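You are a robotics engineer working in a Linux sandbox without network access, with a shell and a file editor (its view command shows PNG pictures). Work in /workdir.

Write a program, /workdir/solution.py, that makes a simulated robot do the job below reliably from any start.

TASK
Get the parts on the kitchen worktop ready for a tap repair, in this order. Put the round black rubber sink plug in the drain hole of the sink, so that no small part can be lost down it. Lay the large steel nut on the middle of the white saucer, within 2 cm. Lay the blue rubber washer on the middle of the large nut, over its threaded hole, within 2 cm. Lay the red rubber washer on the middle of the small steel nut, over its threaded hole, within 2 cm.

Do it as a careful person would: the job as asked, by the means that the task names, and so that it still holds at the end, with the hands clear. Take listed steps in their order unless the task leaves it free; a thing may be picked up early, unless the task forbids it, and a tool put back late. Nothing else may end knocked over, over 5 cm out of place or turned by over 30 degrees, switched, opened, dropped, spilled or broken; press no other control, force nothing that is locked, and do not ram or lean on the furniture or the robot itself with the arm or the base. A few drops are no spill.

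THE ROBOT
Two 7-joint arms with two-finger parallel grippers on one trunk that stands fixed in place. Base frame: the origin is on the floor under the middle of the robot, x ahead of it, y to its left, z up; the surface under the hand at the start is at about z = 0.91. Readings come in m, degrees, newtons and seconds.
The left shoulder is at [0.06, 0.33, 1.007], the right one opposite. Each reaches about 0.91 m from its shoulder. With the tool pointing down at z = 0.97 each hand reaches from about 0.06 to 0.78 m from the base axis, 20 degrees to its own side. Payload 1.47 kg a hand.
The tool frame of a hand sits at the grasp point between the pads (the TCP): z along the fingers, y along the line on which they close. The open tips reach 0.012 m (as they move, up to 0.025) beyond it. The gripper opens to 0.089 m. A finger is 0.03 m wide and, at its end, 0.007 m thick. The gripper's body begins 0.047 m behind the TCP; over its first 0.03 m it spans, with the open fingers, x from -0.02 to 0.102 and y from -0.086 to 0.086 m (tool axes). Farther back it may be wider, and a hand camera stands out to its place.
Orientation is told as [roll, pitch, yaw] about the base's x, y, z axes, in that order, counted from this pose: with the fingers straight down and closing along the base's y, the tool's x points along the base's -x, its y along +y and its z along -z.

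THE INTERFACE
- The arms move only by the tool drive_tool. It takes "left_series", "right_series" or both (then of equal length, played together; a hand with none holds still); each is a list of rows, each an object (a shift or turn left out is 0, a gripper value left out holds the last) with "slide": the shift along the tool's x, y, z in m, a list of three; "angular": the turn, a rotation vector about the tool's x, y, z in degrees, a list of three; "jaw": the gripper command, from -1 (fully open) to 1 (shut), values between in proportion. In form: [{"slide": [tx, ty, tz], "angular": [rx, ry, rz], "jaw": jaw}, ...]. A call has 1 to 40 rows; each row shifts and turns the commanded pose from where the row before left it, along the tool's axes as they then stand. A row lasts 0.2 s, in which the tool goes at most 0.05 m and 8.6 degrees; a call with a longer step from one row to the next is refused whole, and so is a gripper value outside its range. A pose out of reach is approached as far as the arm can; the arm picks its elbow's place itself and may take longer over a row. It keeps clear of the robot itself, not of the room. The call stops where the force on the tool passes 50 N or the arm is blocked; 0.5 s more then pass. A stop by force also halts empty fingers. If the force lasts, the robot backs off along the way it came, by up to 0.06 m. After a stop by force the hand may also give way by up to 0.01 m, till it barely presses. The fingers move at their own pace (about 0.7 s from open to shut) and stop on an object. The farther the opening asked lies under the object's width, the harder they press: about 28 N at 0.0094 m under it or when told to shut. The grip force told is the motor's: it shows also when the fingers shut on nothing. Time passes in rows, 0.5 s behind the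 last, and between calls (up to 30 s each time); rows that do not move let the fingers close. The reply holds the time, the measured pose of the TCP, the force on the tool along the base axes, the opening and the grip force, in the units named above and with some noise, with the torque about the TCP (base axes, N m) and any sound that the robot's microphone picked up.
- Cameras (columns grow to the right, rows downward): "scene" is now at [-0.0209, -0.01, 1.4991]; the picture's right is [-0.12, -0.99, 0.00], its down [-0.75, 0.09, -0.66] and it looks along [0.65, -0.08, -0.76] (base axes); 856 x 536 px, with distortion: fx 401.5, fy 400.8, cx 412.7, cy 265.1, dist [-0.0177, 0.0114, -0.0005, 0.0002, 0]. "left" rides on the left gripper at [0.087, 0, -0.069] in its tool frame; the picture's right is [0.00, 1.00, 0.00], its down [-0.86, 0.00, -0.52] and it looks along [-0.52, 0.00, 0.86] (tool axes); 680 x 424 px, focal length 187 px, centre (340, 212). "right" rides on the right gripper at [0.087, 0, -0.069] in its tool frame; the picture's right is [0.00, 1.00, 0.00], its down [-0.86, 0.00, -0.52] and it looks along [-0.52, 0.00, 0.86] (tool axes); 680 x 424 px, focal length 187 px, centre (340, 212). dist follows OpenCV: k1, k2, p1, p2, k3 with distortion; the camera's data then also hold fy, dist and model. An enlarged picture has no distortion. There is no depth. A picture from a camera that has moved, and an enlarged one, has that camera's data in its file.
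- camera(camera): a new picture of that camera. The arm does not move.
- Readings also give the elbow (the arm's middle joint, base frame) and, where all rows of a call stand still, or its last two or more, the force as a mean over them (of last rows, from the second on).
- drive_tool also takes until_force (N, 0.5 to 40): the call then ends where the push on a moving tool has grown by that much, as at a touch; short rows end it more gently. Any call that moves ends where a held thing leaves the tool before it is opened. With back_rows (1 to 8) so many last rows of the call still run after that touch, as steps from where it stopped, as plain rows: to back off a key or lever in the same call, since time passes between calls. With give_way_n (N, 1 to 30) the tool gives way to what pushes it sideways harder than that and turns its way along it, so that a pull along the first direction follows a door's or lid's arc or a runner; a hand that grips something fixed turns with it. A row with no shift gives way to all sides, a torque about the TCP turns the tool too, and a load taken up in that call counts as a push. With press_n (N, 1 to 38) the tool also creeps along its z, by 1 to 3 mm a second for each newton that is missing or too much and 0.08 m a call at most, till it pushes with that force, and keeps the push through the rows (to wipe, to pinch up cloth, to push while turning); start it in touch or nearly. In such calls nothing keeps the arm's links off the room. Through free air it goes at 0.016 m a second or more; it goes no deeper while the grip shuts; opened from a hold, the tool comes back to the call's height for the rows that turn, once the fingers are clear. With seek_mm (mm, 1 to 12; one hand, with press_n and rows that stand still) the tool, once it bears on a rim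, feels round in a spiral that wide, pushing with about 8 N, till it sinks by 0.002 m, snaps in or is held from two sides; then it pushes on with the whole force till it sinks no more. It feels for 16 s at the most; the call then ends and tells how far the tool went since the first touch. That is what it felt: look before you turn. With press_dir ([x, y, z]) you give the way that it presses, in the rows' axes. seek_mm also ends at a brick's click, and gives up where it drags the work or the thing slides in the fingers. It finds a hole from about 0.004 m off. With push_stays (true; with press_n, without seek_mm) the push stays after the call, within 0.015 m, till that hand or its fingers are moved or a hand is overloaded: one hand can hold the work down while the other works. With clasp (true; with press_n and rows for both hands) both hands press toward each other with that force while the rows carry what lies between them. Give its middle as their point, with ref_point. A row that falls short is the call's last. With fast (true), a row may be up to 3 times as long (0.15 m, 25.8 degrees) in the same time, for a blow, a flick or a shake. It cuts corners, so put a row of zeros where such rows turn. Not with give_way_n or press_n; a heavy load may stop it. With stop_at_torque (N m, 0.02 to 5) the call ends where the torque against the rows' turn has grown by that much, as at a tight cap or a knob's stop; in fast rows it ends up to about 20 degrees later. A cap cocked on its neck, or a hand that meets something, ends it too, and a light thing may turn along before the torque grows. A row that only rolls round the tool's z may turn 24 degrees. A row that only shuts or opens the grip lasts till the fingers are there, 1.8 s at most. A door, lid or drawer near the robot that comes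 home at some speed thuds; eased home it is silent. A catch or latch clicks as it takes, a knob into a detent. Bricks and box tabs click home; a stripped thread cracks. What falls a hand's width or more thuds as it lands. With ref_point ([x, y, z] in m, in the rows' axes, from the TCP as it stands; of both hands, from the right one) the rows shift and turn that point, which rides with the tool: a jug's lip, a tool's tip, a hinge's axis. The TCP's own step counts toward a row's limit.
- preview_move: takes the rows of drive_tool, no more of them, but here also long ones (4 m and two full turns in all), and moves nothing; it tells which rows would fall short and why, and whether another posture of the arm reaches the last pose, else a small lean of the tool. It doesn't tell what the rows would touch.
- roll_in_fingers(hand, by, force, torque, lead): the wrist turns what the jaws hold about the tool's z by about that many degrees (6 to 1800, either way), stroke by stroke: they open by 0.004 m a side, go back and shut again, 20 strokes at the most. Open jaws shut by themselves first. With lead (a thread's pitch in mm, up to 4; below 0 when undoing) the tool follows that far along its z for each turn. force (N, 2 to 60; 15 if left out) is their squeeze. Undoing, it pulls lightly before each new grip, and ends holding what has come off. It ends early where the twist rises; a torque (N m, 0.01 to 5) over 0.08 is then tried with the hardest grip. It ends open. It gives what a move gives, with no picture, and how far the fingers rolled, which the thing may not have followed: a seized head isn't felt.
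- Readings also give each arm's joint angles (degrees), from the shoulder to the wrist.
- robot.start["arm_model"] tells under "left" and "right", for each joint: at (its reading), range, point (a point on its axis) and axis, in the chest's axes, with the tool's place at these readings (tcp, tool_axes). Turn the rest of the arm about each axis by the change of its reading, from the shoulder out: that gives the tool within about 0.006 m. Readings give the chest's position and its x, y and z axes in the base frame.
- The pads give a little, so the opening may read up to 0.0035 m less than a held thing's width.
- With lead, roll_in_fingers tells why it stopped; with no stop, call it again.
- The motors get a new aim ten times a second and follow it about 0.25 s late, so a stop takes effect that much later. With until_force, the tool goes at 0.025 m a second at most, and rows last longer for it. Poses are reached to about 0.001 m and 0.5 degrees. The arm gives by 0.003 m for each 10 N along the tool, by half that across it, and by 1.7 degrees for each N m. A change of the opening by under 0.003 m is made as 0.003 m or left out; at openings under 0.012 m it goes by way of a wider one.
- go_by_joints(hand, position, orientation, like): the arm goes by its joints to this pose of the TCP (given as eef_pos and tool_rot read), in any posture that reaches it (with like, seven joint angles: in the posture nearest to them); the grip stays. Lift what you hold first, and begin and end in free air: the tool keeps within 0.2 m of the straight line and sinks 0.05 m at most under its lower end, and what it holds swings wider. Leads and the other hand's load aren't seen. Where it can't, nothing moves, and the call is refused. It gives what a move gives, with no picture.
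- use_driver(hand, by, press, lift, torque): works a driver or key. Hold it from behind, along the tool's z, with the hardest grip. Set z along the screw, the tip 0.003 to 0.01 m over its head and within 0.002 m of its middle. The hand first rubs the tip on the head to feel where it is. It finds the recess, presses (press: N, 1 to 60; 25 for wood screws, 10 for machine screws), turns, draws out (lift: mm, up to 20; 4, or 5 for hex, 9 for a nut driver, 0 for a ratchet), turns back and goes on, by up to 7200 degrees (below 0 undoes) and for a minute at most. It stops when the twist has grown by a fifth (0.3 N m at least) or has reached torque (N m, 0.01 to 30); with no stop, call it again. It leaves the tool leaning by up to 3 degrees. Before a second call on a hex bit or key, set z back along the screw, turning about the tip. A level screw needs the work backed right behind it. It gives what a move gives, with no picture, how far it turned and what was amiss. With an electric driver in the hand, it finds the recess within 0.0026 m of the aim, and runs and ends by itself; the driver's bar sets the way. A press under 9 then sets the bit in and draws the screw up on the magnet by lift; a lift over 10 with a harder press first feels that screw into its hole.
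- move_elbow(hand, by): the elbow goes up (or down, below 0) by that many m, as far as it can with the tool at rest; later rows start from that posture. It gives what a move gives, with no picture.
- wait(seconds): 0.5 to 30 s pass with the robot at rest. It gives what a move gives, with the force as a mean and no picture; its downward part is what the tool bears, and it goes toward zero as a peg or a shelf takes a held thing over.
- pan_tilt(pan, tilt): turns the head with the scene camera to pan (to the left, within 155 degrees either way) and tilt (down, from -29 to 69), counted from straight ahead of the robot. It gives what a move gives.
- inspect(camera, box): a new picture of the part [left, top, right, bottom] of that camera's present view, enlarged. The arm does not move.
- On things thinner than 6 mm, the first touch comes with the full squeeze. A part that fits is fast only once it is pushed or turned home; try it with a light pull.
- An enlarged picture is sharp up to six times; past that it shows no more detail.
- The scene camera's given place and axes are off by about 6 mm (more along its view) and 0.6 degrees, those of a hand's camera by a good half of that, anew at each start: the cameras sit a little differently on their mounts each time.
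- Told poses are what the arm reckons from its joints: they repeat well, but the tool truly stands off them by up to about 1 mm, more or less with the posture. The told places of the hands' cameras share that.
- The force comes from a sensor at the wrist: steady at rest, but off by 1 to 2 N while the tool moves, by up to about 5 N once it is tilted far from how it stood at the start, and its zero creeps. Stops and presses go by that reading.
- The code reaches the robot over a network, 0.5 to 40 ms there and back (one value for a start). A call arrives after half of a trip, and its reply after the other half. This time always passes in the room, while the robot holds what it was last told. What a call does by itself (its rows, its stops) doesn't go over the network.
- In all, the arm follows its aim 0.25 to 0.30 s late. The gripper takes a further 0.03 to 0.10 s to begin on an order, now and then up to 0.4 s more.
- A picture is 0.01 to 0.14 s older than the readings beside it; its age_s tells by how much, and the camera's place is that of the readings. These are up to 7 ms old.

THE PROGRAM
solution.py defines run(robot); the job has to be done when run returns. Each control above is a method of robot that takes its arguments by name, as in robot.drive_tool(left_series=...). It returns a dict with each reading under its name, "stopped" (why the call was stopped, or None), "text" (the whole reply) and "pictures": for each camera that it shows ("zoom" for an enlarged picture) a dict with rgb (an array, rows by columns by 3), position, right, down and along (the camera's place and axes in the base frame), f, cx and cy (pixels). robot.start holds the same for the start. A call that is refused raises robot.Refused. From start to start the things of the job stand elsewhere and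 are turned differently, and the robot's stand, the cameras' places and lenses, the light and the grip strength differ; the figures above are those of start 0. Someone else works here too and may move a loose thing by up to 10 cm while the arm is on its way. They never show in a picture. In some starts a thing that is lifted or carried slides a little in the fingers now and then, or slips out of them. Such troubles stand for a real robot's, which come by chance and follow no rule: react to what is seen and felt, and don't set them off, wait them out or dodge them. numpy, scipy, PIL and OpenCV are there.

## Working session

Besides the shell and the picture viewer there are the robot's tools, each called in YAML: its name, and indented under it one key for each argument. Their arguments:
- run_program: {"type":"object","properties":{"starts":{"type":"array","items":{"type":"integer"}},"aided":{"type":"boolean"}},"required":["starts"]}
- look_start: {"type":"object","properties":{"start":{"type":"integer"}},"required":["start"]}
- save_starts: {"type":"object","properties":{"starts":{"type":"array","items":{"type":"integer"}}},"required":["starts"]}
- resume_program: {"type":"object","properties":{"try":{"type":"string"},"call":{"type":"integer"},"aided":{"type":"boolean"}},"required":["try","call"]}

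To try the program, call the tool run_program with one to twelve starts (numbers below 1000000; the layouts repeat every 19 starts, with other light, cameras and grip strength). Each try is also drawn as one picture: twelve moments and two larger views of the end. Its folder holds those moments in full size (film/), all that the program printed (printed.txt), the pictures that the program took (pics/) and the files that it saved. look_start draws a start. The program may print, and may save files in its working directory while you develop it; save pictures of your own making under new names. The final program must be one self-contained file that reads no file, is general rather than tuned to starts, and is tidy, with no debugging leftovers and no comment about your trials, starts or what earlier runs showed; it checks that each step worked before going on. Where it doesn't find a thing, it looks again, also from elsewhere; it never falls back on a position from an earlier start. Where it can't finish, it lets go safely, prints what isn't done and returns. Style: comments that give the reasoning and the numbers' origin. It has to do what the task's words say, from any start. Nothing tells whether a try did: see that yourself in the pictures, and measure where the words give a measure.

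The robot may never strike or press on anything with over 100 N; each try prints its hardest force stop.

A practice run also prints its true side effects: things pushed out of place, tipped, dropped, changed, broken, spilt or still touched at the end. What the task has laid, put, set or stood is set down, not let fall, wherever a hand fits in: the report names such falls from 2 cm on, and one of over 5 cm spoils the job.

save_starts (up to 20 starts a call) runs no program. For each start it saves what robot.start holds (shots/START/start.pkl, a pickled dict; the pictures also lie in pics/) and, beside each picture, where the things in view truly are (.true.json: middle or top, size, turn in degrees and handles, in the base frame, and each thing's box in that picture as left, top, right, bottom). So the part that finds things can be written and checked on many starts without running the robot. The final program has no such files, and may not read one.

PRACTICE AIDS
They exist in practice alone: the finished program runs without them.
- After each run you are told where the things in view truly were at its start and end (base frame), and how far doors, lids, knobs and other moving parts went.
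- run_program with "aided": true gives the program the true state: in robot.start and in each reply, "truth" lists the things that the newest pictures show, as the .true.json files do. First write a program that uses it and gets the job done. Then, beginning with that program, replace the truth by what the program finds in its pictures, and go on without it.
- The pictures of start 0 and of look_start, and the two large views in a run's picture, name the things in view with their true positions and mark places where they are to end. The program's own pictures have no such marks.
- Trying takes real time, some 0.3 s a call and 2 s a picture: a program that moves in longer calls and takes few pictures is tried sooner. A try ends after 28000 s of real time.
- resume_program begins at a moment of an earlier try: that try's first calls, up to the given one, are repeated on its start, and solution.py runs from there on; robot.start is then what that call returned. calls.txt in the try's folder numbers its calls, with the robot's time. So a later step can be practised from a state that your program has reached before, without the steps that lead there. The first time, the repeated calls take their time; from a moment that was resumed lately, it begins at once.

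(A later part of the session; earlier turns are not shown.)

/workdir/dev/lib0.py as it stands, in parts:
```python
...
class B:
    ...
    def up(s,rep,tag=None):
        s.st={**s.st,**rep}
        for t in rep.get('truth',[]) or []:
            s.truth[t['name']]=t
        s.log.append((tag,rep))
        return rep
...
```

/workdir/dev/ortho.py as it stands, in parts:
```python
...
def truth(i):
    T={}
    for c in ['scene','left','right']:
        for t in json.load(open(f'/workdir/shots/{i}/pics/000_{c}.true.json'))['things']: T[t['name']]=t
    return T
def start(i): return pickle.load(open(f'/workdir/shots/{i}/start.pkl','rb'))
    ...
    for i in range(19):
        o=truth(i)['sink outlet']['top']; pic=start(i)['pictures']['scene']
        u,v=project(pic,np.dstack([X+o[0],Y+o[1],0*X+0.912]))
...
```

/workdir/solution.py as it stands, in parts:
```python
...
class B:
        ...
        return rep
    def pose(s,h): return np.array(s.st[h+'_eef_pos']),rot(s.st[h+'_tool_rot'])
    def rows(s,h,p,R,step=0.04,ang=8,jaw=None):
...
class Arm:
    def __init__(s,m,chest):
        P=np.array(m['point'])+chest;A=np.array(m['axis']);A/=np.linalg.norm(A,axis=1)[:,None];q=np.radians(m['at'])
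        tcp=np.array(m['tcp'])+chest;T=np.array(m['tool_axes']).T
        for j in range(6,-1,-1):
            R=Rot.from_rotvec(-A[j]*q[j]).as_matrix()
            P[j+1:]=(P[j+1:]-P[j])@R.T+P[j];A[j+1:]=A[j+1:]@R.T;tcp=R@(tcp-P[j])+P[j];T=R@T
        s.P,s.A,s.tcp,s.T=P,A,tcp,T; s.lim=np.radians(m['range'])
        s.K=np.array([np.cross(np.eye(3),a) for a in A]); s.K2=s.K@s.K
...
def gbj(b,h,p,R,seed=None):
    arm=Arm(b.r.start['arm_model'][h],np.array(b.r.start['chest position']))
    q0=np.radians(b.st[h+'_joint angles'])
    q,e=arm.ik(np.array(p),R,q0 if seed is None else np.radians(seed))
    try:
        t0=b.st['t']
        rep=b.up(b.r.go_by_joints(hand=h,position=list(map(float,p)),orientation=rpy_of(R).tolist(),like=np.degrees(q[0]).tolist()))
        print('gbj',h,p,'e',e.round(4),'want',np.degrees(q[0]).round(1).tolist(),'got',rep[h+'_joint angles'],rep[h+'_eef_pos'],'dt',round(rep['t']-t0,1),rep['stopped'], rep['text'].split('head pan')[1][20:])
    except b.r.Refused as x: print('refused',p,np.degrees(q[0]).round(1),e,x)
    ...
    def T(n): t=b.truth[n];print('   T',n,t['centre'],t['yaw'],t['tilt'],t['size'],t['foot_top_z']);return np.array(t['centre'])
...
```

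View /workdir/dev/t.png

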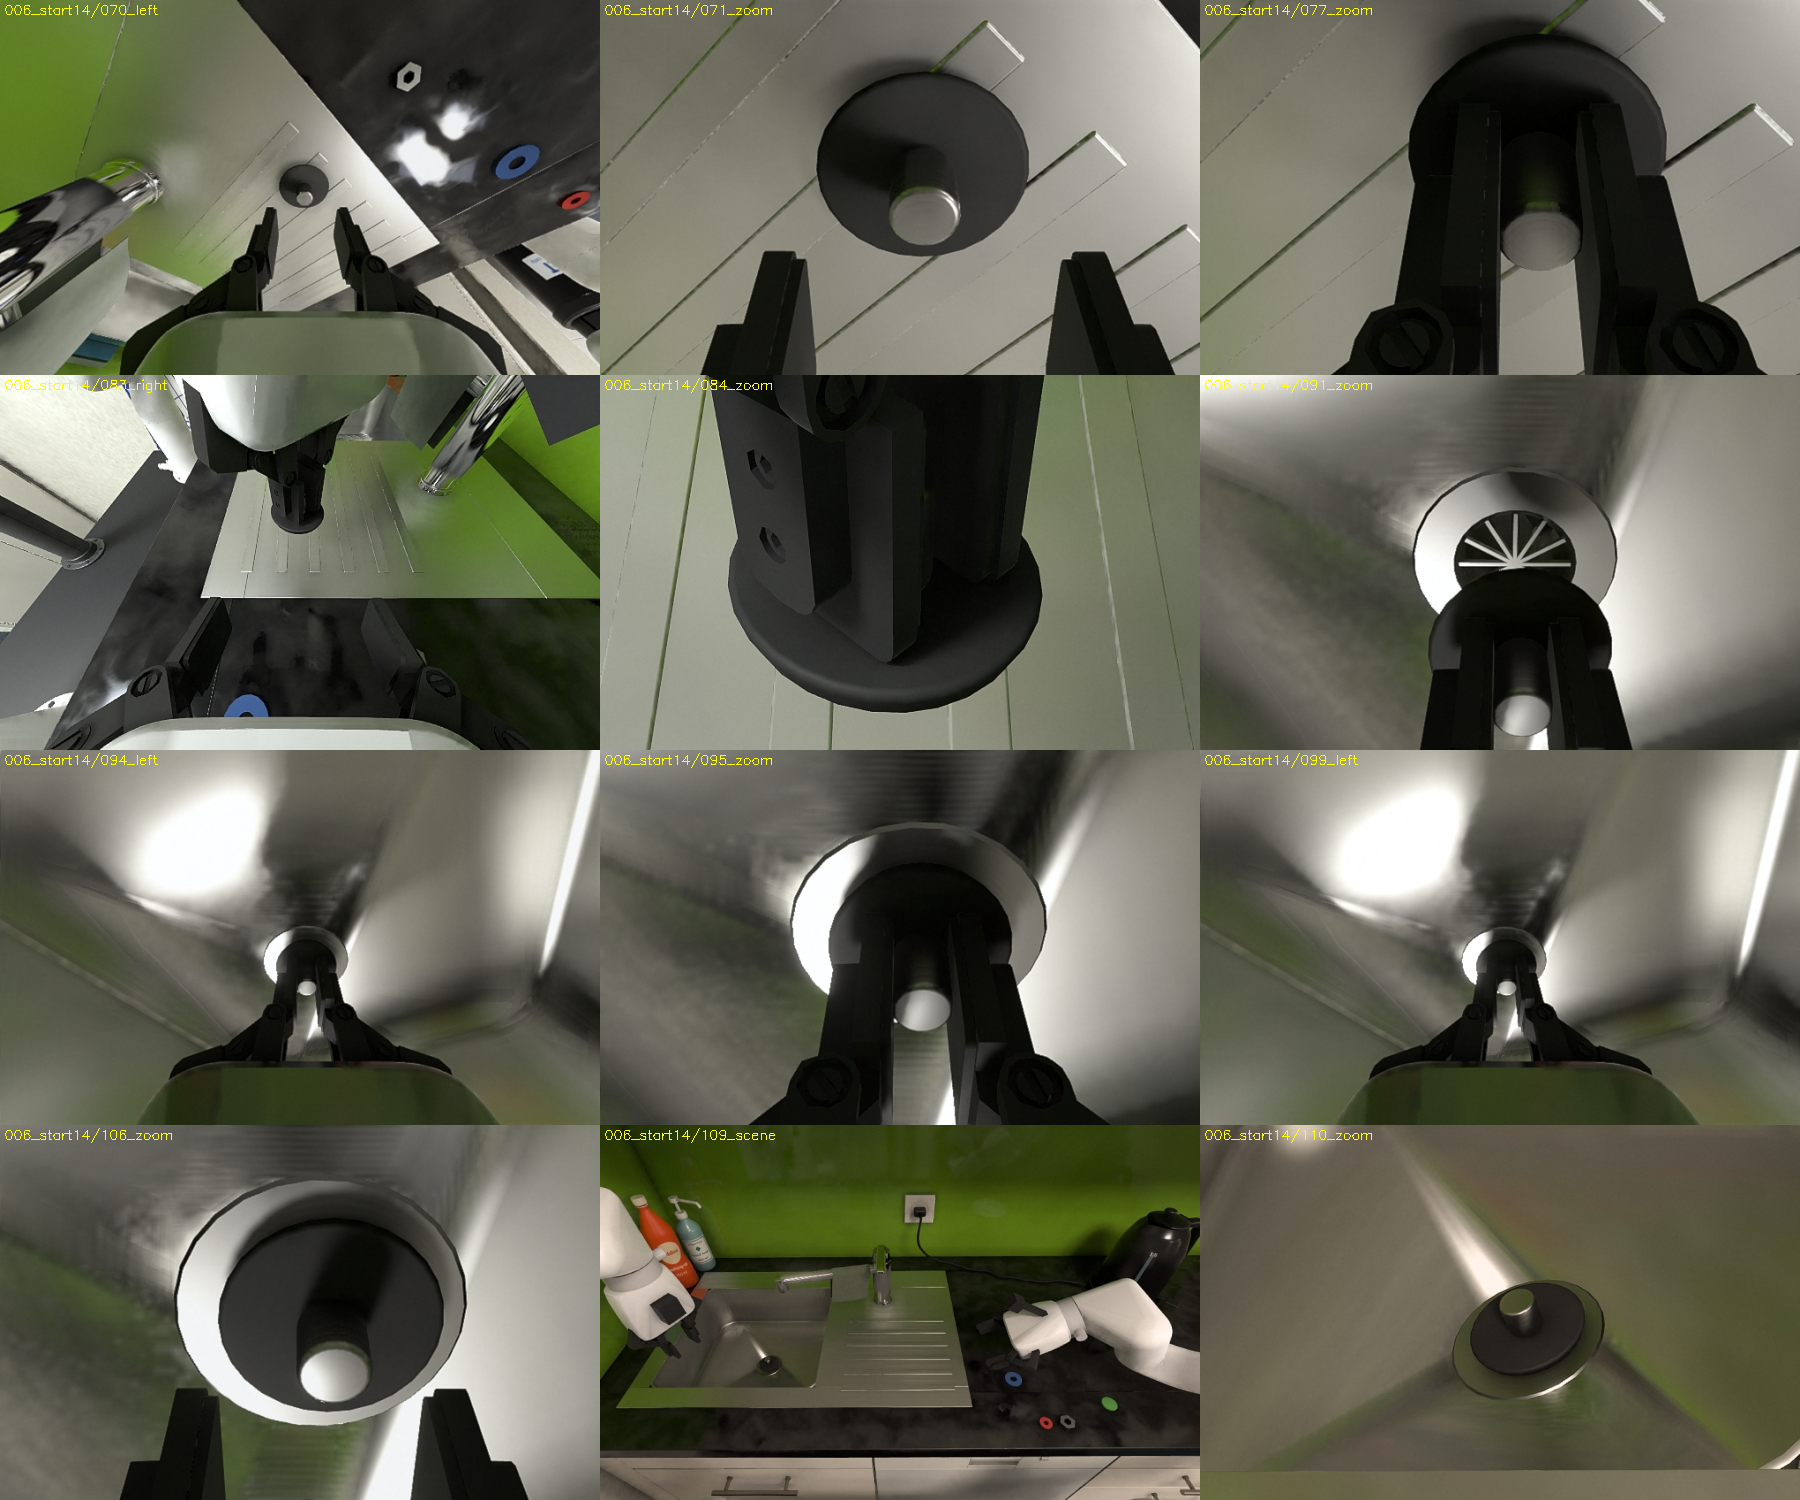

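```bash
mkdir -p /workdir/src; cd /workdir; cat > src/00_head.py <<'E'
"""Get the parts on the kitchen worktop ready for a tap repair.

The sink plug goes in the drain, the large nut on the saucer, the blue washer on the large nut and
the red washer on the small nut, in this order.

The head camera finds the sink, which places a model of the fitted kitchen. Every move is planned
against that model. A loose thing is looked for with the head and the hand cameras, and looked at
again from just above it before the fingers go down, since someone may have moved it. Heights are
felt, not trusted. A step counts as done only when a picture shows the thing in its place.

Lengths are in metres and angles in radians. A pose is [x, y, z, heading, tilt] of the TCP: the
fingers always close along a level line, the hand's camera is on the side that the heading points
to, and a positive tilt swings the fingertips that way.
"""
from dataclasses import dataclass

import cv2
import numpy as np
from scipy import ndimage
from scipy.spatial.distance import cdist
from scipy.spatial.transform import Rotation

HANDS = ("left", "right")
UP = np.array([0.0, 0.0, 1.0])
DEG = np.pi / 180


class Setback(Exception):
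    """A step did not work; the message says why."""


E
cat > src/10_room.py <<'E'
# --------------------------------------------------------------------------------------------------
# The kitchen. Sizes were triangulated from pictures; x and y count from the middle of the drain,
# z from the floor. The robot stands square to the worktop, so only the drain's place is unknown.
# --------------------------------------------------------------------------------------------------

WORKTOP_Z, SHEET_Z, BASIN_Z, DRAIN_Z = 0.910, 0.912, 0.772, 0.767
FRONT_EDGE, BACK_WALL = -0.295, 0.31
SHEET = (-0.21, 0.25, -0.505, 0.22)             # the sink's steel sheet: x from, to, y from, to
BASIN = (-0.165, 0.165, -0.177, 0.18)

FIXTURE_BOXES = (                               # lowest corner, highest corner
    ((BACK_WALL, -3, 0), (3, 3, 3)),
    ((-3, 0.285, 0), (3, 3, 3)),                # left wall
    ((-0.85, 0.225, 0.6), (-0.42, 3, 1.45)),    # towels on it
    ((-0.34, -3, 0), (3, -1.31, 3)),            # tall cupboard with its handles
    ((-0.09, -3, 1.38), (3, 3, 3)),             # wall cupboards with their handles
    ((-0.34, -3, 0), (-0.29, 3, 0.87)),         # handles under the worktop
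    ((0.296, -0.468, 1.03), (3, -0.378, 1.12)),  # socket
    ((-0.017, 0.226, 0), (0.131, 3, 0.942)),    # sponge
)
FIXTURE_RODS = (                                # radius, corners of the middle line
    (0.023, (0.124, -0.319, 0.9), (0.124, -0.319, 1.062)),                          # tap
    (0.013, (0.135, -0.319, 1.062), (0.03, -0.319, 1.072)),                         # lever
    (0.014, (0.115, -0.3, 1.016), (0.024, -0.098, 1.051), (0.024, -0.1, 1.035)),    # spout
    (0.014, (0.106, -0.277, 1.02), (0.106, -0.277, 0.955), (0.091, -0.248, 0.955),  # cloth on it
     (0.091, -0.248, 1.025), (0.077, -0.219, 1.03), (0.077, -0.219, 0.955),
     (0.062, -0.19, 0.955), (0.062, -0.19, 1.035)),
    (0.02, (0.28, -0.423, 1.075), (0.3, -0.423, 1.075)),                            # mains plug
    (0.007, (0.27, -0.423, 1.075), (0.245, -0.423, 1.066), (0.228, -0.424, 1.035),  # its cord
     (0.238, -0.43, 0.975), (0.255, -0.47, 0.925), (0.245, -0.56, 0.915), (0.165, -0.895, 0.915)),
    (0.088, (0.135, -0.98, 0.9), (0.135, -0.98, 1.09)),                             # kettle
    (0.03, (0.159, -1.094, 0.95), (0.159, -1.094, 1.14)),                           # its handle
    (0.02, (0.055, -1.052, 0.948), (0.1, -1.01, 0.948)),                            # its switch
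    (0.036, (0.19, 0.255, 0.9), (0.19, 0.255, 1.15)),                               # two bottles
    (0.03, (0.273, 0.229, 0.9), (0.273, 0.229, 1.12)),
)


def inset(xy, rectangle):
    """How far points lie inside a rectangle (negative outside)."""
    x0, x1, y0, y1 = rectangle
    x, y = xy[..., 0], xy[..., 1]
    return np.minimum(np.minimum(x - x0, x1 - x), np.minimum(y - y0, y1 - y))


def from_box(points, low, high):
    beyond = np.maximum(low - points, points - high)
    return np.linalg.norm(np.maximum(beyond, 0), axis=-1) + np.minimum(beyond.max(-1), 0)


def from_line(points, a, b):
    along = np.subtract(b, a)
    share = np.clip((points - a) @ along / (along @ along), 0, 1)
    return np.linalg.norm(points - a - share[..., None] * along, axis=-1)


class Field:
    """A distance function tabulated on a grid, so that whole paths are quickly checked."""

    def __init__(self, distance, low, high, cell):
        self.low, self.cell = np.array(low), cell
        axes = [np.arange(a, b + cell, cell) for a, b in zip(low, high)]
        grid = np.stack(np.meshgrid(*axes, indexing="ij"), -1)
        self.table = distance(grid.reshape(-1, 3)).reshape(grid.shape[:3]).astype(np.float32)

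    def __call__(self, points):
        index = np.moveaxis((points - self.low) / self.cell, -1, 0)
        return ndimage.map_coordinates(self.table, index, order=1, mode="nearest")


class Kitchen:
    """Distances from points in the base frame to the furniture."""

    def __init__(self, drain_xy):
        self.origin = np.array([*drain_xy, 0.0])
        self.field = Field(self.tabulate, (-0.9, -1.4, 0.72), (0.34, 0.32, 1.5), 0.0125)

    @staticmethod
    def tabulate(points):
        distance = np.min([from_box(points, *box) for box in FIXTURE_BOXES], axis=0)
        for radius, *corners in FIXTURE_RODS:
            for a, b in zip(corners, corners[1:]):
                distance = np.minimum(distance, from_line(points, a, b) - radius)
        return distance

    def from_fixtures(self, points):
        return self.field(points - self.origin)

    def from_counter(self, points):
        """Distance to the worktop and to the walls and floor of the basin."""
        local = points - self.origin
        aside = np.maximum(inset(local, BASIN), FRONT_EDGE - local[..., 0])
        above = local[..., 2] - SHEET_Z
        rim = np.where((aside > 0) & (above > 0), np.hypot(aside, above), np.maximum(aside, above))
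        return np.minimum(rim, local[..., 2] - DRAIN_Z)

    def surface(self, xy):
        """Height of what a loose thing at xy stands on."""
        local = xy[:2] - self.origin[:2]
        if inset(local, BASIN) > 0:
            return DRAIN_Z if np.hypot(*local) < 0.03 else BASIN_Z
        return SHEET_Z if inset(local, SHEET) > 0 else WORKTOP_Z

    def in_sight(self, eyes, point):
        """For each eye, whether no furniture lies between it and the point."""
        share = np.linspace(0.02, 1, 60)[:, None]
        rays = point + 0.005 * UP + share * (eyes[..., None, :] - point)
        return np.minimum(self.from_fixtures(rays) - 0.008, self.from_counter(rays)).min(-1) > 0


E
cat > src/20_arm.py <<'E'
# --------------------------------------------------------------------------------------------------
# The robot's body, as balls. Shapes were measured from its outline in pictures.
# --------------------------------------------------------------------------------------------------

FULL_OPENING = 0.089
FINGER_WIDTH = 0.03
CAMERA_IN_TOOL = np.array([0.087, 0.0, -0.069])
CAMERA_SQUINT = 31 * DEG                        # by which the hand's camera looks at the fingers
HEAD_AND_MAST = (0.09, (-0.102, 0, 0.7), (-0.102, 0, 1.45), (-0.03, 0, 1.5))

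LINK_RODS = (                                   # left arm: joint (from 0) that carries it, radius, line
    (1, 0.058, (0, -0.06, 0), (0, -0.06, 0.1), (0, 0, 0.11), (0, 0, 0.24)),
    (2, 0.052, (0, 0, -0.05), (0.052, -0.015, 0), (0.052, 0.07, 0)),
    (3, 0.05, (0, 0.07, 0), (-0.078, 0.05, 0.09), (-0.078, 0, 0.12), (-0.078, 0, 0.2)),
    (4, 0.04, (0, 0, -0.15), (0, 0.055, -0.07), (0, 0.055, 0)),
    (5, 0.04, (0, 0.03, 0), (0, -0.015, 0), (-0.076, 0, 0), (-0.076, 0, 0.08)),
)
HAND_RODS = (                                   # in the tool's axes: radius, line
    (0.042, (0, 0, -0.17), (0, 0, -0.13)),                                  # flange
    (0.035, (0, -0.02, -0.105), (0, 0.02, -0.105)),                         # body
    (0.026, (0, -0.029, -0.07), (0, 0.029, -0.07)),
    (0.014, (0, -0.05, -0.145), (0, 0.05, -0.145)),                         # connectors
    (0.02, (-0.04, 0, -0.082), (-0.04, 0, -0.102)),                         # box on the back
    (0.011, (0.04, 0, -0.112), (0.078, 0, -0.085)),                         # camera bracket
    (0.021, (0.088, 0, -0.072), (0.088, 0, -0.073)),                        # camera
)


def tip_length(opening):
    """How far the fingertips stand out beyond the TCP, felt on the worktop at these openings."""
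    return np.interp(opening, (0, 0.008, 0.027, 0.036, 0.045, 0.058, 0.071, 0.089),
                     (0.0243, 0.0251, 0.025, 0.0245, 0.0234, 0.0214, 0.0186, 0.0123))


def balls_along(radius, *corners):
    """Rows of [x, y, z, radius] that lie close enough together to fill a bent rod."""
    centres = [corners[0]]
    for a, b in zip(corners, corners[1:]):
        count = int(np.linalg.norm(np.subtract(b, a)) / max(radius, 0.014)) + 1
        centres.extend(np.linspace(a, b, count + 1)[1:])
    return np.column_stack([centres, np.full(len(centres), radius)])


def finger_balls(opening):
    tip, balls = tip_length(opening), []
    for side in (-1, 1):
        y = side * (opening / 2 + 0.004)
        balls += [balls_along(0.008, (x, y, tip - 0.008), (x, y, tip - 0.035)) for x in (-0.008, 0.008)]
        balls.append(balls_along(0.016, (0, y + side * 0.006, tip - 0.048),     # the linkage's knee
                                 (0, y + side * 0.026, tip - 0.072)))
    return np.vstack(balls)


def tool_axes(poses):
    """The tool's x, y and z axes, as columns."""
    ch, sh = np.cos(poses[..., 3]), np.sin(poses[..., 3])
    ct, st = np.cos(poses[..., 4]), np.sin(poses[..., 4])
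    return np.stack([np.stack([ct * ch, sh, st * ch], -1),
                     np.stack([ct * sh, -ch, st * sh], -1),
                     np.stack([st, 0 * st, -ct], -1)], -2)


def shifted(poses, shift):
    poses = np.array(poses, float)
    poses[..., :3] += shift
    return poses


def stride(step):
    """Size of a step between poses: a radian of turn moves the wrist by about 0.2 m."""
    return np.linalg.norm(step * (1, 1, 1, 0.2, 0.2), axis=-1)


class Arm:
    """Kinematics of one arm, for many postures at once."""

    def __init__(self, model, chest, side):
        # Turn the given joints back, from the wrist inward, to get the arm at zero readings.
        points = np.vstack([model["point"], model["tcp"]]) + chest
        axes = np.vstack([model["axis"], model["tool_axes"]]).astype(float)
        axes /= np.linalg.norm(axes, axis=1, keepdims=True)
        for joint in range(6, -1, -1):
            undo = Rotation.from_rotvec(-axes[joint] * model["at"][joint] * DEG)
            points[joint + 1:] = undo.apply(points[joint + 1:] - points[joint]) + points[joint]
            axes[joint + 1:] = undo.apply(axes[joint + 1:])
        self.points, self.axes, self.tool = points, axes[:7], axes[7:].T
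        self.shoulder, self.side = points[1], side
        self.skew = np.cross(np.eye(3), self.axes[:, None])
        self.limits = np.array(model["range"]) * DEG
        self.limits[3, 0] = 28 * DEG            # the elbow is straight at 23 degrees
        self.limits[5] = (-88 * DEG, 135 * DEG)  # folded further, the hand meets the forearm
        self.links = [(joint, balls_along(*rod) * (1, side, 1, 1)) for joint, *rod in LINK_RODS]
        self.hand = np.vstack([balls_along(*rod) for rod in HAND_RODS])

    def frames(self, joints):
        """Origins and axes of the seven links and of the tool, for rows of joint angles."""
        angle = joints[..., None, None]
        turns = np.eye(3) + np.sin(angle) * self.skew + (1 - np.cos(angle)) * (self.skew @ self.skew)
        origins, axes = [np.tile(self.points[0], (len(joints), 1))], [turns[:, 0]]
        for joint in range(1, 8):
            origins.append(origins[-1] + axes[-1] @ (self.points[joint] - self.points[joint - 1]))
            axes.append(axes[-1] @ (turns[:, joint] if joint < 7 else self.tool))
        return np.stack(origins, 1), np.stack(axes, 1)

    def follow(self, joints, paths):
        """Postures along paths (count, steps, 5), and how far the tool stays behind each pose.

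        drive_tool takes the least joint motion that follows its rows, and so does this.
        """
        joints = np.broadcast_to(joints, (len(paths), 7))
        postures, misses = [], []
        for poses in paths.swapaxes(0, 1):
            for _ in range(2):
                origins, axes = self.frames(joints)
                hinges = (axes[:, :7] @ self.axes[..., None])[..., 0]
                jacobian = np.concatenate([np.cross(hinges, origins[:, 7:] - origins[:, :7]),
                                           0.3 * hinges], 2)
                twist = np.cross(axes[:, 7], tool_axes(poses), axis=1).sum(2) / 2
                error = np.hstack([poses[:, :3] - origins[:, 7], 0.3 * twist])
                damped = jacobian.swapaxes(1, 2) @ jacobian + 1e-4 * np.eye(6)
                change = (jacobian @ np.linalg.solve(damped, error[..., None]))[..., 0]
                joints = joints + np.clip(change, -0.3, 0.3)
            postures.append(joints)
            misses.append(np.linalg.norm(error, axis=1))
        return np.stack(postures, 1), np.stack(misses, 1)

    def balls(self, joints, opening):
        """Centres (postures, balls, 3), radii, and the part each ball is of: 0 arm, 1 hand, 2 finger."""
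        origins, axes = self.frames(joints)
        groups = self.links + [(7, self.hand), (7, finger_balls(opening))]
        centres = [origins[:, None, i] + balls[:, :3] @ axes[:, i].swapaxes(1, 2) for i, balls in groups]
        parts = np.repeat([0] * len(self.links) + [1, 2], [len(balls) for _, balls in groups])
        return np.concatenate(centres, 1), np.concatenate([balls[:, 3] for _, balls in groups]), parts


# --------------------------------------------------------------------------------------------------
# Planning
# --------------------------------------------------------------------------------------------------

LEAST_ROOM = 0.008      # covers the error of the kitchen's model and of its place
AMPLE_ROOM = 0.035      # more than this is not worth a detour
ARM_MARGIN = 0.01       # extra for the links, whose touch the wrist's sensor would not feel
SELF_MARGIN = 0.03      # extra toward the robot's own body, where it stops short by itself
TRAVEL_HEIGHT = 0.022   # extra under travelling fingers: the tallest loose thing stands 0.026 high


def subdivide(corners, step):
    """Poses along straight legs between corners (count, corners, 5), at most a step apart."""
    legs = [corners[:, :1]]
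    for a, b in zip(corners.swapaxes(0, 1), corners.swapaxes(0, 1)[1:]):
        share = np.linspace(0, 1, int(stride(b - a).max() / step) + 2)[1:, None]
        legs.append(a[:, None] + share * (b - a)[:, None])
    return np.concatenate(legs, 1)


class Planner:
    """Finds ways for one arm from where it stands."""

    def __init__(self, kitchen, arm, joints, pose, opening, other_balls=None):
        self.kitchen, self.arm, self.joints, self.pose, self.opening = kitchen, arm, joints, pose, opening
        body = balls_along(*HEAD_AND_MAST)
        self.body = body if other_balls is None else np.vstack([body, other_balls])
        self.from_body = Field(lambda points: (cdist(points, self.body[:, :3]) - self.body[:, 3]).min(1),
                               (-0.4, -1, 0.7), (0.95, 1.2, 1.6), 0.04)
        self.random = np.random.default_rng(0)

    def room(self, postures, misses, travelling=True):
        """Least clearance in each posture; being out of reach or near a joint's end counts too."""
        joints = postures.reshape(-1, 7)
        centres, radii, parts = self.arm.balls(joints, self.opening)
        under = np.where(parts == 2, TRAVEL_HEIGHT if travelling else -1, 0)
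        furniture = np.minimum(self.kitchen.from_fixtures(centres), self.kitchen.from_counter(centres) - under)
        distance = np.minimum(furniture - ARM_MARGIN * (parts == 0), self.from_body(centres) - SELF_MARGIN)
        own_shoulder = np.linalg.norm(centres[:, parts > 0] - self.arm.shoulder, axis=2).min(1) - 0.16
        slack = np.minimum(joints - self.arm.limits[:, 0], self.arm.limits[:, 1] - joints).min(1)
        room = np.min([(distance - radii).min(1), own_shoulder, 0.1 * slack,
                       AMPLE_ROOM * (1.5 - misses.ravel() / 0.004)], axis=0)
        return np.minimum(room, AMPLE_ROOM).reshape(misses.shape)

    def unwound(self, poses):
        """The poses with headings that keep the last joint nearest to the middle of its range."""
        def bearing(pose):
            return np.arctan2(pose[..., 1] - self.arm.shoulder[1], pose[..., 0] - self.arm.shoulder[0])
        middle = self.pose[3] + self.joints[6] + bearing(poses) - bearing(self.pose)
        poses = np.array(poses)
        poses[..., 3] += 2 * np.pi * np.round((middle - poses[..., 3]) / (2 * np.pi))
        return poses

    def rate(self, options):
        """Least room of each option (count, poses, 5): a pose to travel to and the approach from it."""
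        options = self.unwound(options)
        way = np.linspace(self.pose, options[:, 0], 16, axis=1)
        postures, misses = self.arm.follow(self.joints, np.concatenate([way, options], 1))
        postures, misses = postures[:, 16:], misses[:, 16:]
        return np.minimum(self.room(postures[:, :1], misses[:, :1])[:, 0],
                          self.room(postures, misses, travelling=False).min(1))

    def judge(self, corners, step, low):
        """Cost of ways through these corners, their poses, and the room at each pose."""
        paths = subdivide(corners, step)
        room = self.room(*self.arm.follow(self.joints, paths))
        steps = stride(np.diff(paths, axis=1))
        height = np.maximum(paths[:, 1:, 2] - max(self.pose[2], corners[0, -1, 2]), 0)
        pinch = (1 - room[:, 1:] / AMPLE_ROOM) ** 2
        # A way may start in a tighter place than is allowed, provided that it gets no tighter.
        breach = np.maximum(np.minimum(LEAST_ROOM, room[:, 0] - 0.001) - room.min(1), 0)
        cost = (steps * (1 + 12 * pinch + 30 * low * height)).sum(1) + 300 * breach
        return cost, breach, paths, room

    def route(self, goal, low=False):
        """Corners of a clear way to the goal, or None. With low, it keeps near the worktop.

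        Two or three corners are drawn at random, and drawn again round the best of them.
        """
        goal = self.unwound(goal)
        direct = np.array([[self.pose, goal]])
        _, breach, _, room = self.judge(direct, 0.01, low)
        if breach[0] == 0 and room.min() > min(room[0, 0], room[0, -1], 0.025) - 0.002:
            return direct[0]
        for count, spread in ((2, 1.0), (3, 1.5)):
            mean = np.linspace(self.pose, goal, count + 2)
            scatter = np.zeros_like(mean)
            scatter[1:-1] = spread * np.array([0.08, 0.08, 0.05, 0.5, 0.25])
            best = mean[None]
            for _ in range(10):
                corners = np.concatenate([best, self.random.normal(mean, scatter, (60, *mean.shape))])
                best = corners[np.argsort(self.judge(corners, 0.035, low)[0])[:8]]
                mean, scatter = best.mean(0), 0.4 * scatter + 0.6 * best.std(0)
            cost, breach, _, _ = self.judge(best, 0.008, low)
            if breach[cost.argmin()] == 0:
                return best[cost.argmin()]
        return None


E
cat > dev/build.py <<'E'
import glob,sys
src=''.join(open(f).read() for f in sorted(glob.glob('/workdir/src/*.py')))
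open('/workdir/dev/core.py','w').write(src)
if len(sys.argv)>1:
    for h in sys.argv[1:]:
        if h!='final': src+='\n\n'+open(f'/workdir/dev/{h}.py').read()
    open('/workdir/solution.py','w').write(src.rstrip('\n')+'\n')
E
python3 dev/build.py; cat > dev/x.py <<'E'
import sys,time; sys.path.insert(0,'/workdir/dev')
from core import *
import ortho, lib0
s=ortho.start(0); T=ortho.truth(0)
t=time.time();K=Kitchen(T['sink outlet']['top'][:2]);print('field',time.time()-t)
for h,side in(('left',1),('right',-1)):
    A=Arm(s['arm_model'][h],np.array(s['chest position']),side); q=np.radians(s[h+'_joint angles'])
    o,a=A.frames(q[None]); print(o[0,7],s[h+'_eef_pos'],A.shoulder,a[0,7].round(2).tolist())
    pose=np.array([*s[h+'_eef_pos'],np.pi,0])
    t=time.time();P=Planner(K,A,q,pose,0.04);print('planner',time.time()-t, len(A.balls(q[None],0.04)[1]))
    for d in(-0.3,0.3):
        ps,m=A.follow(q,subdivide(np.array([[pose,pose+[0,0,0,d,0]]]),0.02)); print(d,np.degrees(ps[0,-1]-q).round(1),m.max())
    print(P.unwound(pose*[1,1,1,0,0]))
    t=time.time();r=P.route(np.array([0.35,0.3*side,1.0,0,0]));print(r,time.time()-t)
    if h=='left':
        t=time.time();r=P.route(np.array([*K.origin[:2],0.84,0.3,0]));print(r.round(3),time.time()-t)
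E
python3 dev/x.py
```

```text
field 1.5312352180480957
[0.34455209 0.40278354 1.16224999] [0.345, 0.4026, 1.1622] [0.0599 0.3301 1.007 ] [[-1.0, 0.0, -0.0], [0.0, 1.0, 0.0], [0.0, 0.0, -1.0]]
planner 0.007138252258300781 80
-0.3 [  4.4   0.4  -2.7   0.   -1.4  -0.2 -15.2] 0.00010091717618235211
0.3 [-4.4 -0.4  2.7 -0.1  1.6  0.2 15.4] 9.465013066525509e-05
[0.345      0.4026     1.1622     6.28318531 0.        ]
None 1.634465217590332Traceback (most recent call last):
  File "/workdir/dev/x.py", line 16, in <module>
    t=time.time();r=P.route(np.array([*K.origin[:2],0.84,0.3,0]));print(r.round(3),time.time()-t)
                                                                        ^^^^^^^
AttributeError: 'NoneType' object has no attribute 'round'
```

```bash
cd /workdir; sed -i 's/middle = self.pose\[3\] + self.joints\[6\]/middle = self.pose[3] - self.joints[6]/' src/20_arm.py; python3 dev/build.py; python3 dev/x.py
```

```text
field 1.4497222900390625
[0.34455209 0.40278354 1.16224999] [0.345, 0.4026, 1.1622] [0.0599 0.3301 1.007 ] [[-1.0, 0.0, -0.0], [0.0, 1.0, 0.0], [0.0, 0.0, -1.0]]
planner 0.0055694580078125 80
-0.3 [  4.4   0.4  -2.7   0.   -1.4  -0.2 -15.2] 0.00010091717618235211
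0.3 [-4.4 -0.4  2.7 -0.1  1.6  0.2 15.4] 9.465013066525509e-05
[0.345  0.4026 1.1622 0.     0.    ]
[[ 0.345       0.4026      1.1622      3.14159265  0.        ]
 [ 0.37436017  0.35421537  1.08126622  2.0960214  -0.06625784]
 [ 0.4145319   0.3094848   1.02127806  0.83473786 -0.10121777]
 [ 0.35        0.3         1.          0.          0.        ]] 0.551823616027832
[[ 0.345  0.403  1.162  3.142  0.   ]
 [ 0.39   0.359  1.05   2.166 -0.137]
 [ 0.49   0.32   0.901  0.815 -0.027]
 [ 0.525  0.295  0.84   0.3    0.   ]] 0.5155620574951172
[ 0.28052372 -0.41492589  1.19393336] [0.2805, -0.4152, 1.1937] [ 0.0599 -0.3299  1.007 ] [[-1.0, -0.0, 0.0], [-0.0, 1.0, -0.0], [-0.0, -0.0, -1.0]]
planner 0.0050258636474609375 80
-0.3 [-5.9 -1.4  2.2 -0.2  2.1  1.  13.7] 0.0001289726412481635
0.3 [  5.8   1.2  -2.4   0.2  -2.1  -0.9 -13.8] 0.00013568097553937828
[ 0.2805 -0.4152  1.1937  0.      0.    ]
None 1.5066330432891846
```

```bash
cd /workdir; python3 - <<'E'
import re
p='src/20_arm.py'; s=open(p).read()
s=s.replace("middle = self.pose[3] - self.joints[6] + bearing(poses) - bearing(self.pose)","middle = self.pose[3] - self.arm.side * self.joints[6] + bearing(poses) - bearing(self.pose)")
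s=s.replace('''    def balls(self, joints, opening):
        """Centres (postures, balls, 3), radii, and the part each ball is of: 0 arm, 1 hand, 2 finger."""''','''    def balls(self, joints, fingers):
        """Centres (postures, balls, 3), radii, and the part each ball is of: 0 arm, 1 hand, 2 finger."""''')
s=s.replace("(7, finger_balls(opening))]","(7, fingers)]")
s=s.replace('''    def __init__(self, kitchen, arm, joints, pose, opening, other_balls=None):
        self.kitchen, self.arm, self.joints, self.pose, self.opening = kitchen, arm, joints, pose, opening
        body = balls_along(*HEAD_AND_MAST)
        self.body = body if other_balls is None else np.vstack([body, other_balls])
        self.from_body = Field(lambda points: (cdist(points, self.body[:, :3]) - self.body[:, 3]).min(1),''','''    def __init__(self, kitchen, arm, joints, pose, fingers, other_arm=()):
        self.kitchen, self.arm, self.joints, self.pose, self.fingers = kitchen, arm, joints, pose, fingers
        body = np.array([*balls_along(*HEAD_AND_MAST), *other_arm])
        self.from_body = Field(lambda points: (cdist(points, body[:, :3]) - body[:, 3]).min(1),''')
s=s.replace('''        centres, radii, parts = self.arm.balls(joints, self.opening)
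        under = np.where(parts == 2, TRAVEL_HEIGHT if travelling else -1, 0)
        furniture = np.minimum(self.kitchen.from_fixtures(centres), self.kitchen.from_counter(centres) - under)
        distance = np.minimum(furniture - ARM_MARGIN * (parts == 0), self.from_body(centres) - SELF_MARGIN)
''','''        centres, radii, parts = self.arm.balls(joints, self.fingers)
        counter = self.kitchen.from_counter(centres) - radii
        # The counter's height is well known, so a little more than the travel height is ample.
        counter[:, parts == 2] = 3 * (counter[:, parts == 2] - TRAVEL_HEIGHT) if travelling else np.inf
        furniture = np.minimum(self.kitchen.from_fixtures(centres) - radii, counter)
        distance = np.minimum(furniture - ARM_MARGIN * (parts == 0),
                              self.from_body(centres) - radii - SELF_MARGIN)
''')
s=s.replace("room = np.min([(distance - radii).min(1),","room = np.min([distance.min(1),")
s=s.replace("TRAVEL_HEIGHT = 0.022   # extra under travelling fingers: the tallest loose thing stands 0.026 high","TRAVEL_HEIGHT = 0.026   # extra under travelling fingers: so high is the tallest loose thing")
open(p,'w').write(s)
E
cat > src/30_hand.py <<'E'
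# --------------------------------------------------------------------------------------------------
# Moving a hand
# --------------------------------------------------------------------------------------------------

TOOL_AT_REST = np.diag([-1.0, 1.0, -1.0])       # the tool's axes at roll, pitch and yaw zero
BRISK, GENTLE, CREEP = 0.028, 0.01, 0.003       # strides of a row; 0.03 is the longest turn allowed
TOUCH = 2.5                                     # N, just over the force sensor's error in motion
BUMP = 10                                       # N, over its error with the tool tilted far as well
CAREFUL_ROOM = 0.02                             # with less room, a leg goes slowly and feels for a bump


class Hand:
    """One arm and its gripper. The readings are shared with the other hand and kept up to date."""

    def __init__(self, robot, readings, name, kitchen):
        self.robot, self.readings, self.name, self.kitchen = robot, readings, name, kitchen
        self.side = 1 if name == "left" else -1
        self.arm = Arm(readings["arm_model"][name], readings["chest position"], self.side)
        self.other = None
        self.parked = False
        self.asked = FULL_OPENING
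        self.load = np.zeros((0, 4))            # balls round a held thing, in the tool's axes

    def reading(self, what):
        return np.array(self.readings[f"{self.name}_{what}"], float)

    @property
    def position(self):
        return self.reading("eef_pos")

    @property
    def axes(self):
        return Rotation.from_euler("xyz", self.reading("tool_rot") * DEG).as_matrix() @ TOOL_AT_REST

    @property
    def pose(self):
        x, y, z = self.axes.T
        return np.array([*self.position, np.arctan2(y[0], -y[1]), np.arctan2(x[2], -z[2])])

    @property
    def joints(self):
        return self.reading("joint angles") * DEG

    @property
    def opening(self):
        return float(self.reading("width"))

    @property
    def holding(self):
        """Empty fingers reach the opening that was asked; the least squeeze used is 0.004."""
        return self.opening > self.asked + 0.0015

    def balls(self):
        centres, radii, _ = self.arm.balls(self.joints[None], finger_balls(self.opening))
        return np.column_stack([centres[0], radii])

    def planner(self, opening=None, alone=False):
        fingers = np.vstack([finger_balls(opening or self.opening), self.load])
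        return Planner(self.kitchen, self.arm, self.joints, self.pose, fingers,
                       () if alone else self.other.balls())

    def drive(self, rows, **options):
        """Play the rows, 40 to a call, and return why they were stopped, or None."""
        self.parked = False
        for first in range(0, len(rows), 40):
            reply = self.robot.drive_tool(**{f"{self.name}_series": rows[first:first + 40]}, **options)
            self.readings.update(reply)
            if reply["stopped"]:
                return reply["stopped"]
        return None

    def set_opening(self, opening):
        self.asked = opening
        self.drive([{"jaw": 1 - 2 * opening / FULL_OPENING}])

    def glide(self, goal, step, **options):
        """Go straight to a pose, turning the shorter way, and return why it stopped, or None."""
        start = self.pose
        start[3] += 2 * np.pi * np.round((goal[3] - start[3]) / (2 * np.pi))
        poses = subdivide(np.array([[start, goal]]), step)[0]
        axes = tool_axes(poses)
        axes[0] = self.axes
        slides = np.einsum("nij,ni->nj", axes[:-1], np.diff(poses[:, :3], axis=0))
        turns = Rotation.from_matrix(axes[:-1].swapaxes(1, 2) @ axes[1:]).as_rotvec() / DEG
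        rows = []
        for slide, turn in zip(slides, turns):
            parts = int(np.linalg.norm(turn) / 8.5) + 1
            rows += parts * [{"slide": (slide / parts).tolist(), "angular": (turn / parts).tolist()}]
        return self.drive(rows, **options)

    def go(self, goal, careful=True):
        """Go straight to a pose through free air; back off and complain if something is in the way."""
        start, held = self.pose, self.holding
        stopped = self.glide(goal, GENTLE, until_force=BUMP) if careful else self.glide(goal, BRISK)
        if held and not self.holding:
            raise Setback("it slipped out of the fingers")
        if stopped:
            back = start[:3] - self.position
            self.glide(shifted(self.pose, back * min(1, 0.02 / (np.linalg.norm(back) + 1e-6))), GENTLE)
            raise Setback(f"the {self.name} hand was {stopped}")
        if np.linalg.norm(self.position - goal[:3]) > 0.01:
            raise Setback(f"the {self.name} hand fell short of its aim")

    def feel_down(self, depth):
        """Sink by up to this depth, and tell whether something was touched."""
        return self.glide(shifted(self.pose, -depth * UP), CREEP, until_force=TOUCH) is not None

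    def travel(self, options, merits):
        """Go to the first pose of the best option that a way leads to, and return that option."""
        planner = self.planner()
        merits = np.array(merits, float)
        for _ in range(4):
            if merits.max() == -np.inf:
                break
            option = planner.unwound(options[merits.argmax()])
            corners = planner.route(option[0], low=self.holding)
            if corners is not None:
                for corner, room in planner.legs(corners):
                    self.go(corner, careful=room < CAREFUL_ROOM)
                return option
            # Options much like this one would be shut off in the same way.
            merits[stride(planner.unwound(options[:, 0]) - option[0]) < 0.08] = -np.inf
        raise Setback(f"no clear way for the {self.name} hand")

    def park(self):
        """Draw the hand back to its own side, with the wrist unwound and the elbow up."""
        if self.parked:
            return
        options = np.array([[[x, self.side * y, z, self.side * turn * DEG, 0]] for x in (0.22, 0.28, 0.34)
                            for y in (0.2, 0.28, 0.36, 0.44, 0.52) for z in (1.02, 1.1) for turn in (-40, 0, 40)])
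        room = self.planner().rate(options)
        aside = self.side * options[:, 0, 1] - options[:, 0, 0]
        self.travel(options, merit(room, 0.02 * aside - 0.001 * np.abs(options[:, 0, 3])))
        self.readings.update(self.robot.move_elbow(hand=self.name, by=0.1))
        self.parked = True


def merit(room, liking):
    """Rank options by their room plus a liking, in metres of room that it is worth."""
    return np.where(room >= LEAST_ROOM, room + liking, -np.inf)


E
python3 - <<'E'
p='/workdir/src/20_arm.py'; s=open(p).read()
s=s.rstrip('\n')+'''

    def legs(self, corners):
        """The end and the least room of each leg; none turns by so much that its way is in doubt."""
        _, _, (path,), (room,) = self.judge(corners[None], 0.008, False)
        first = 0
        for index in range(1, len(path)):
            at_corner = np.isclose(path[index], corners[1:]).all(1).any()
            if at_corner or abs(path[index, 3] - path[first, 3]) > 150 * DEG:
                yield path[index], room[first:index + 1].min()
                first = index


'''
open(p,'w').write(s)
E
```

```text
(no output)
```

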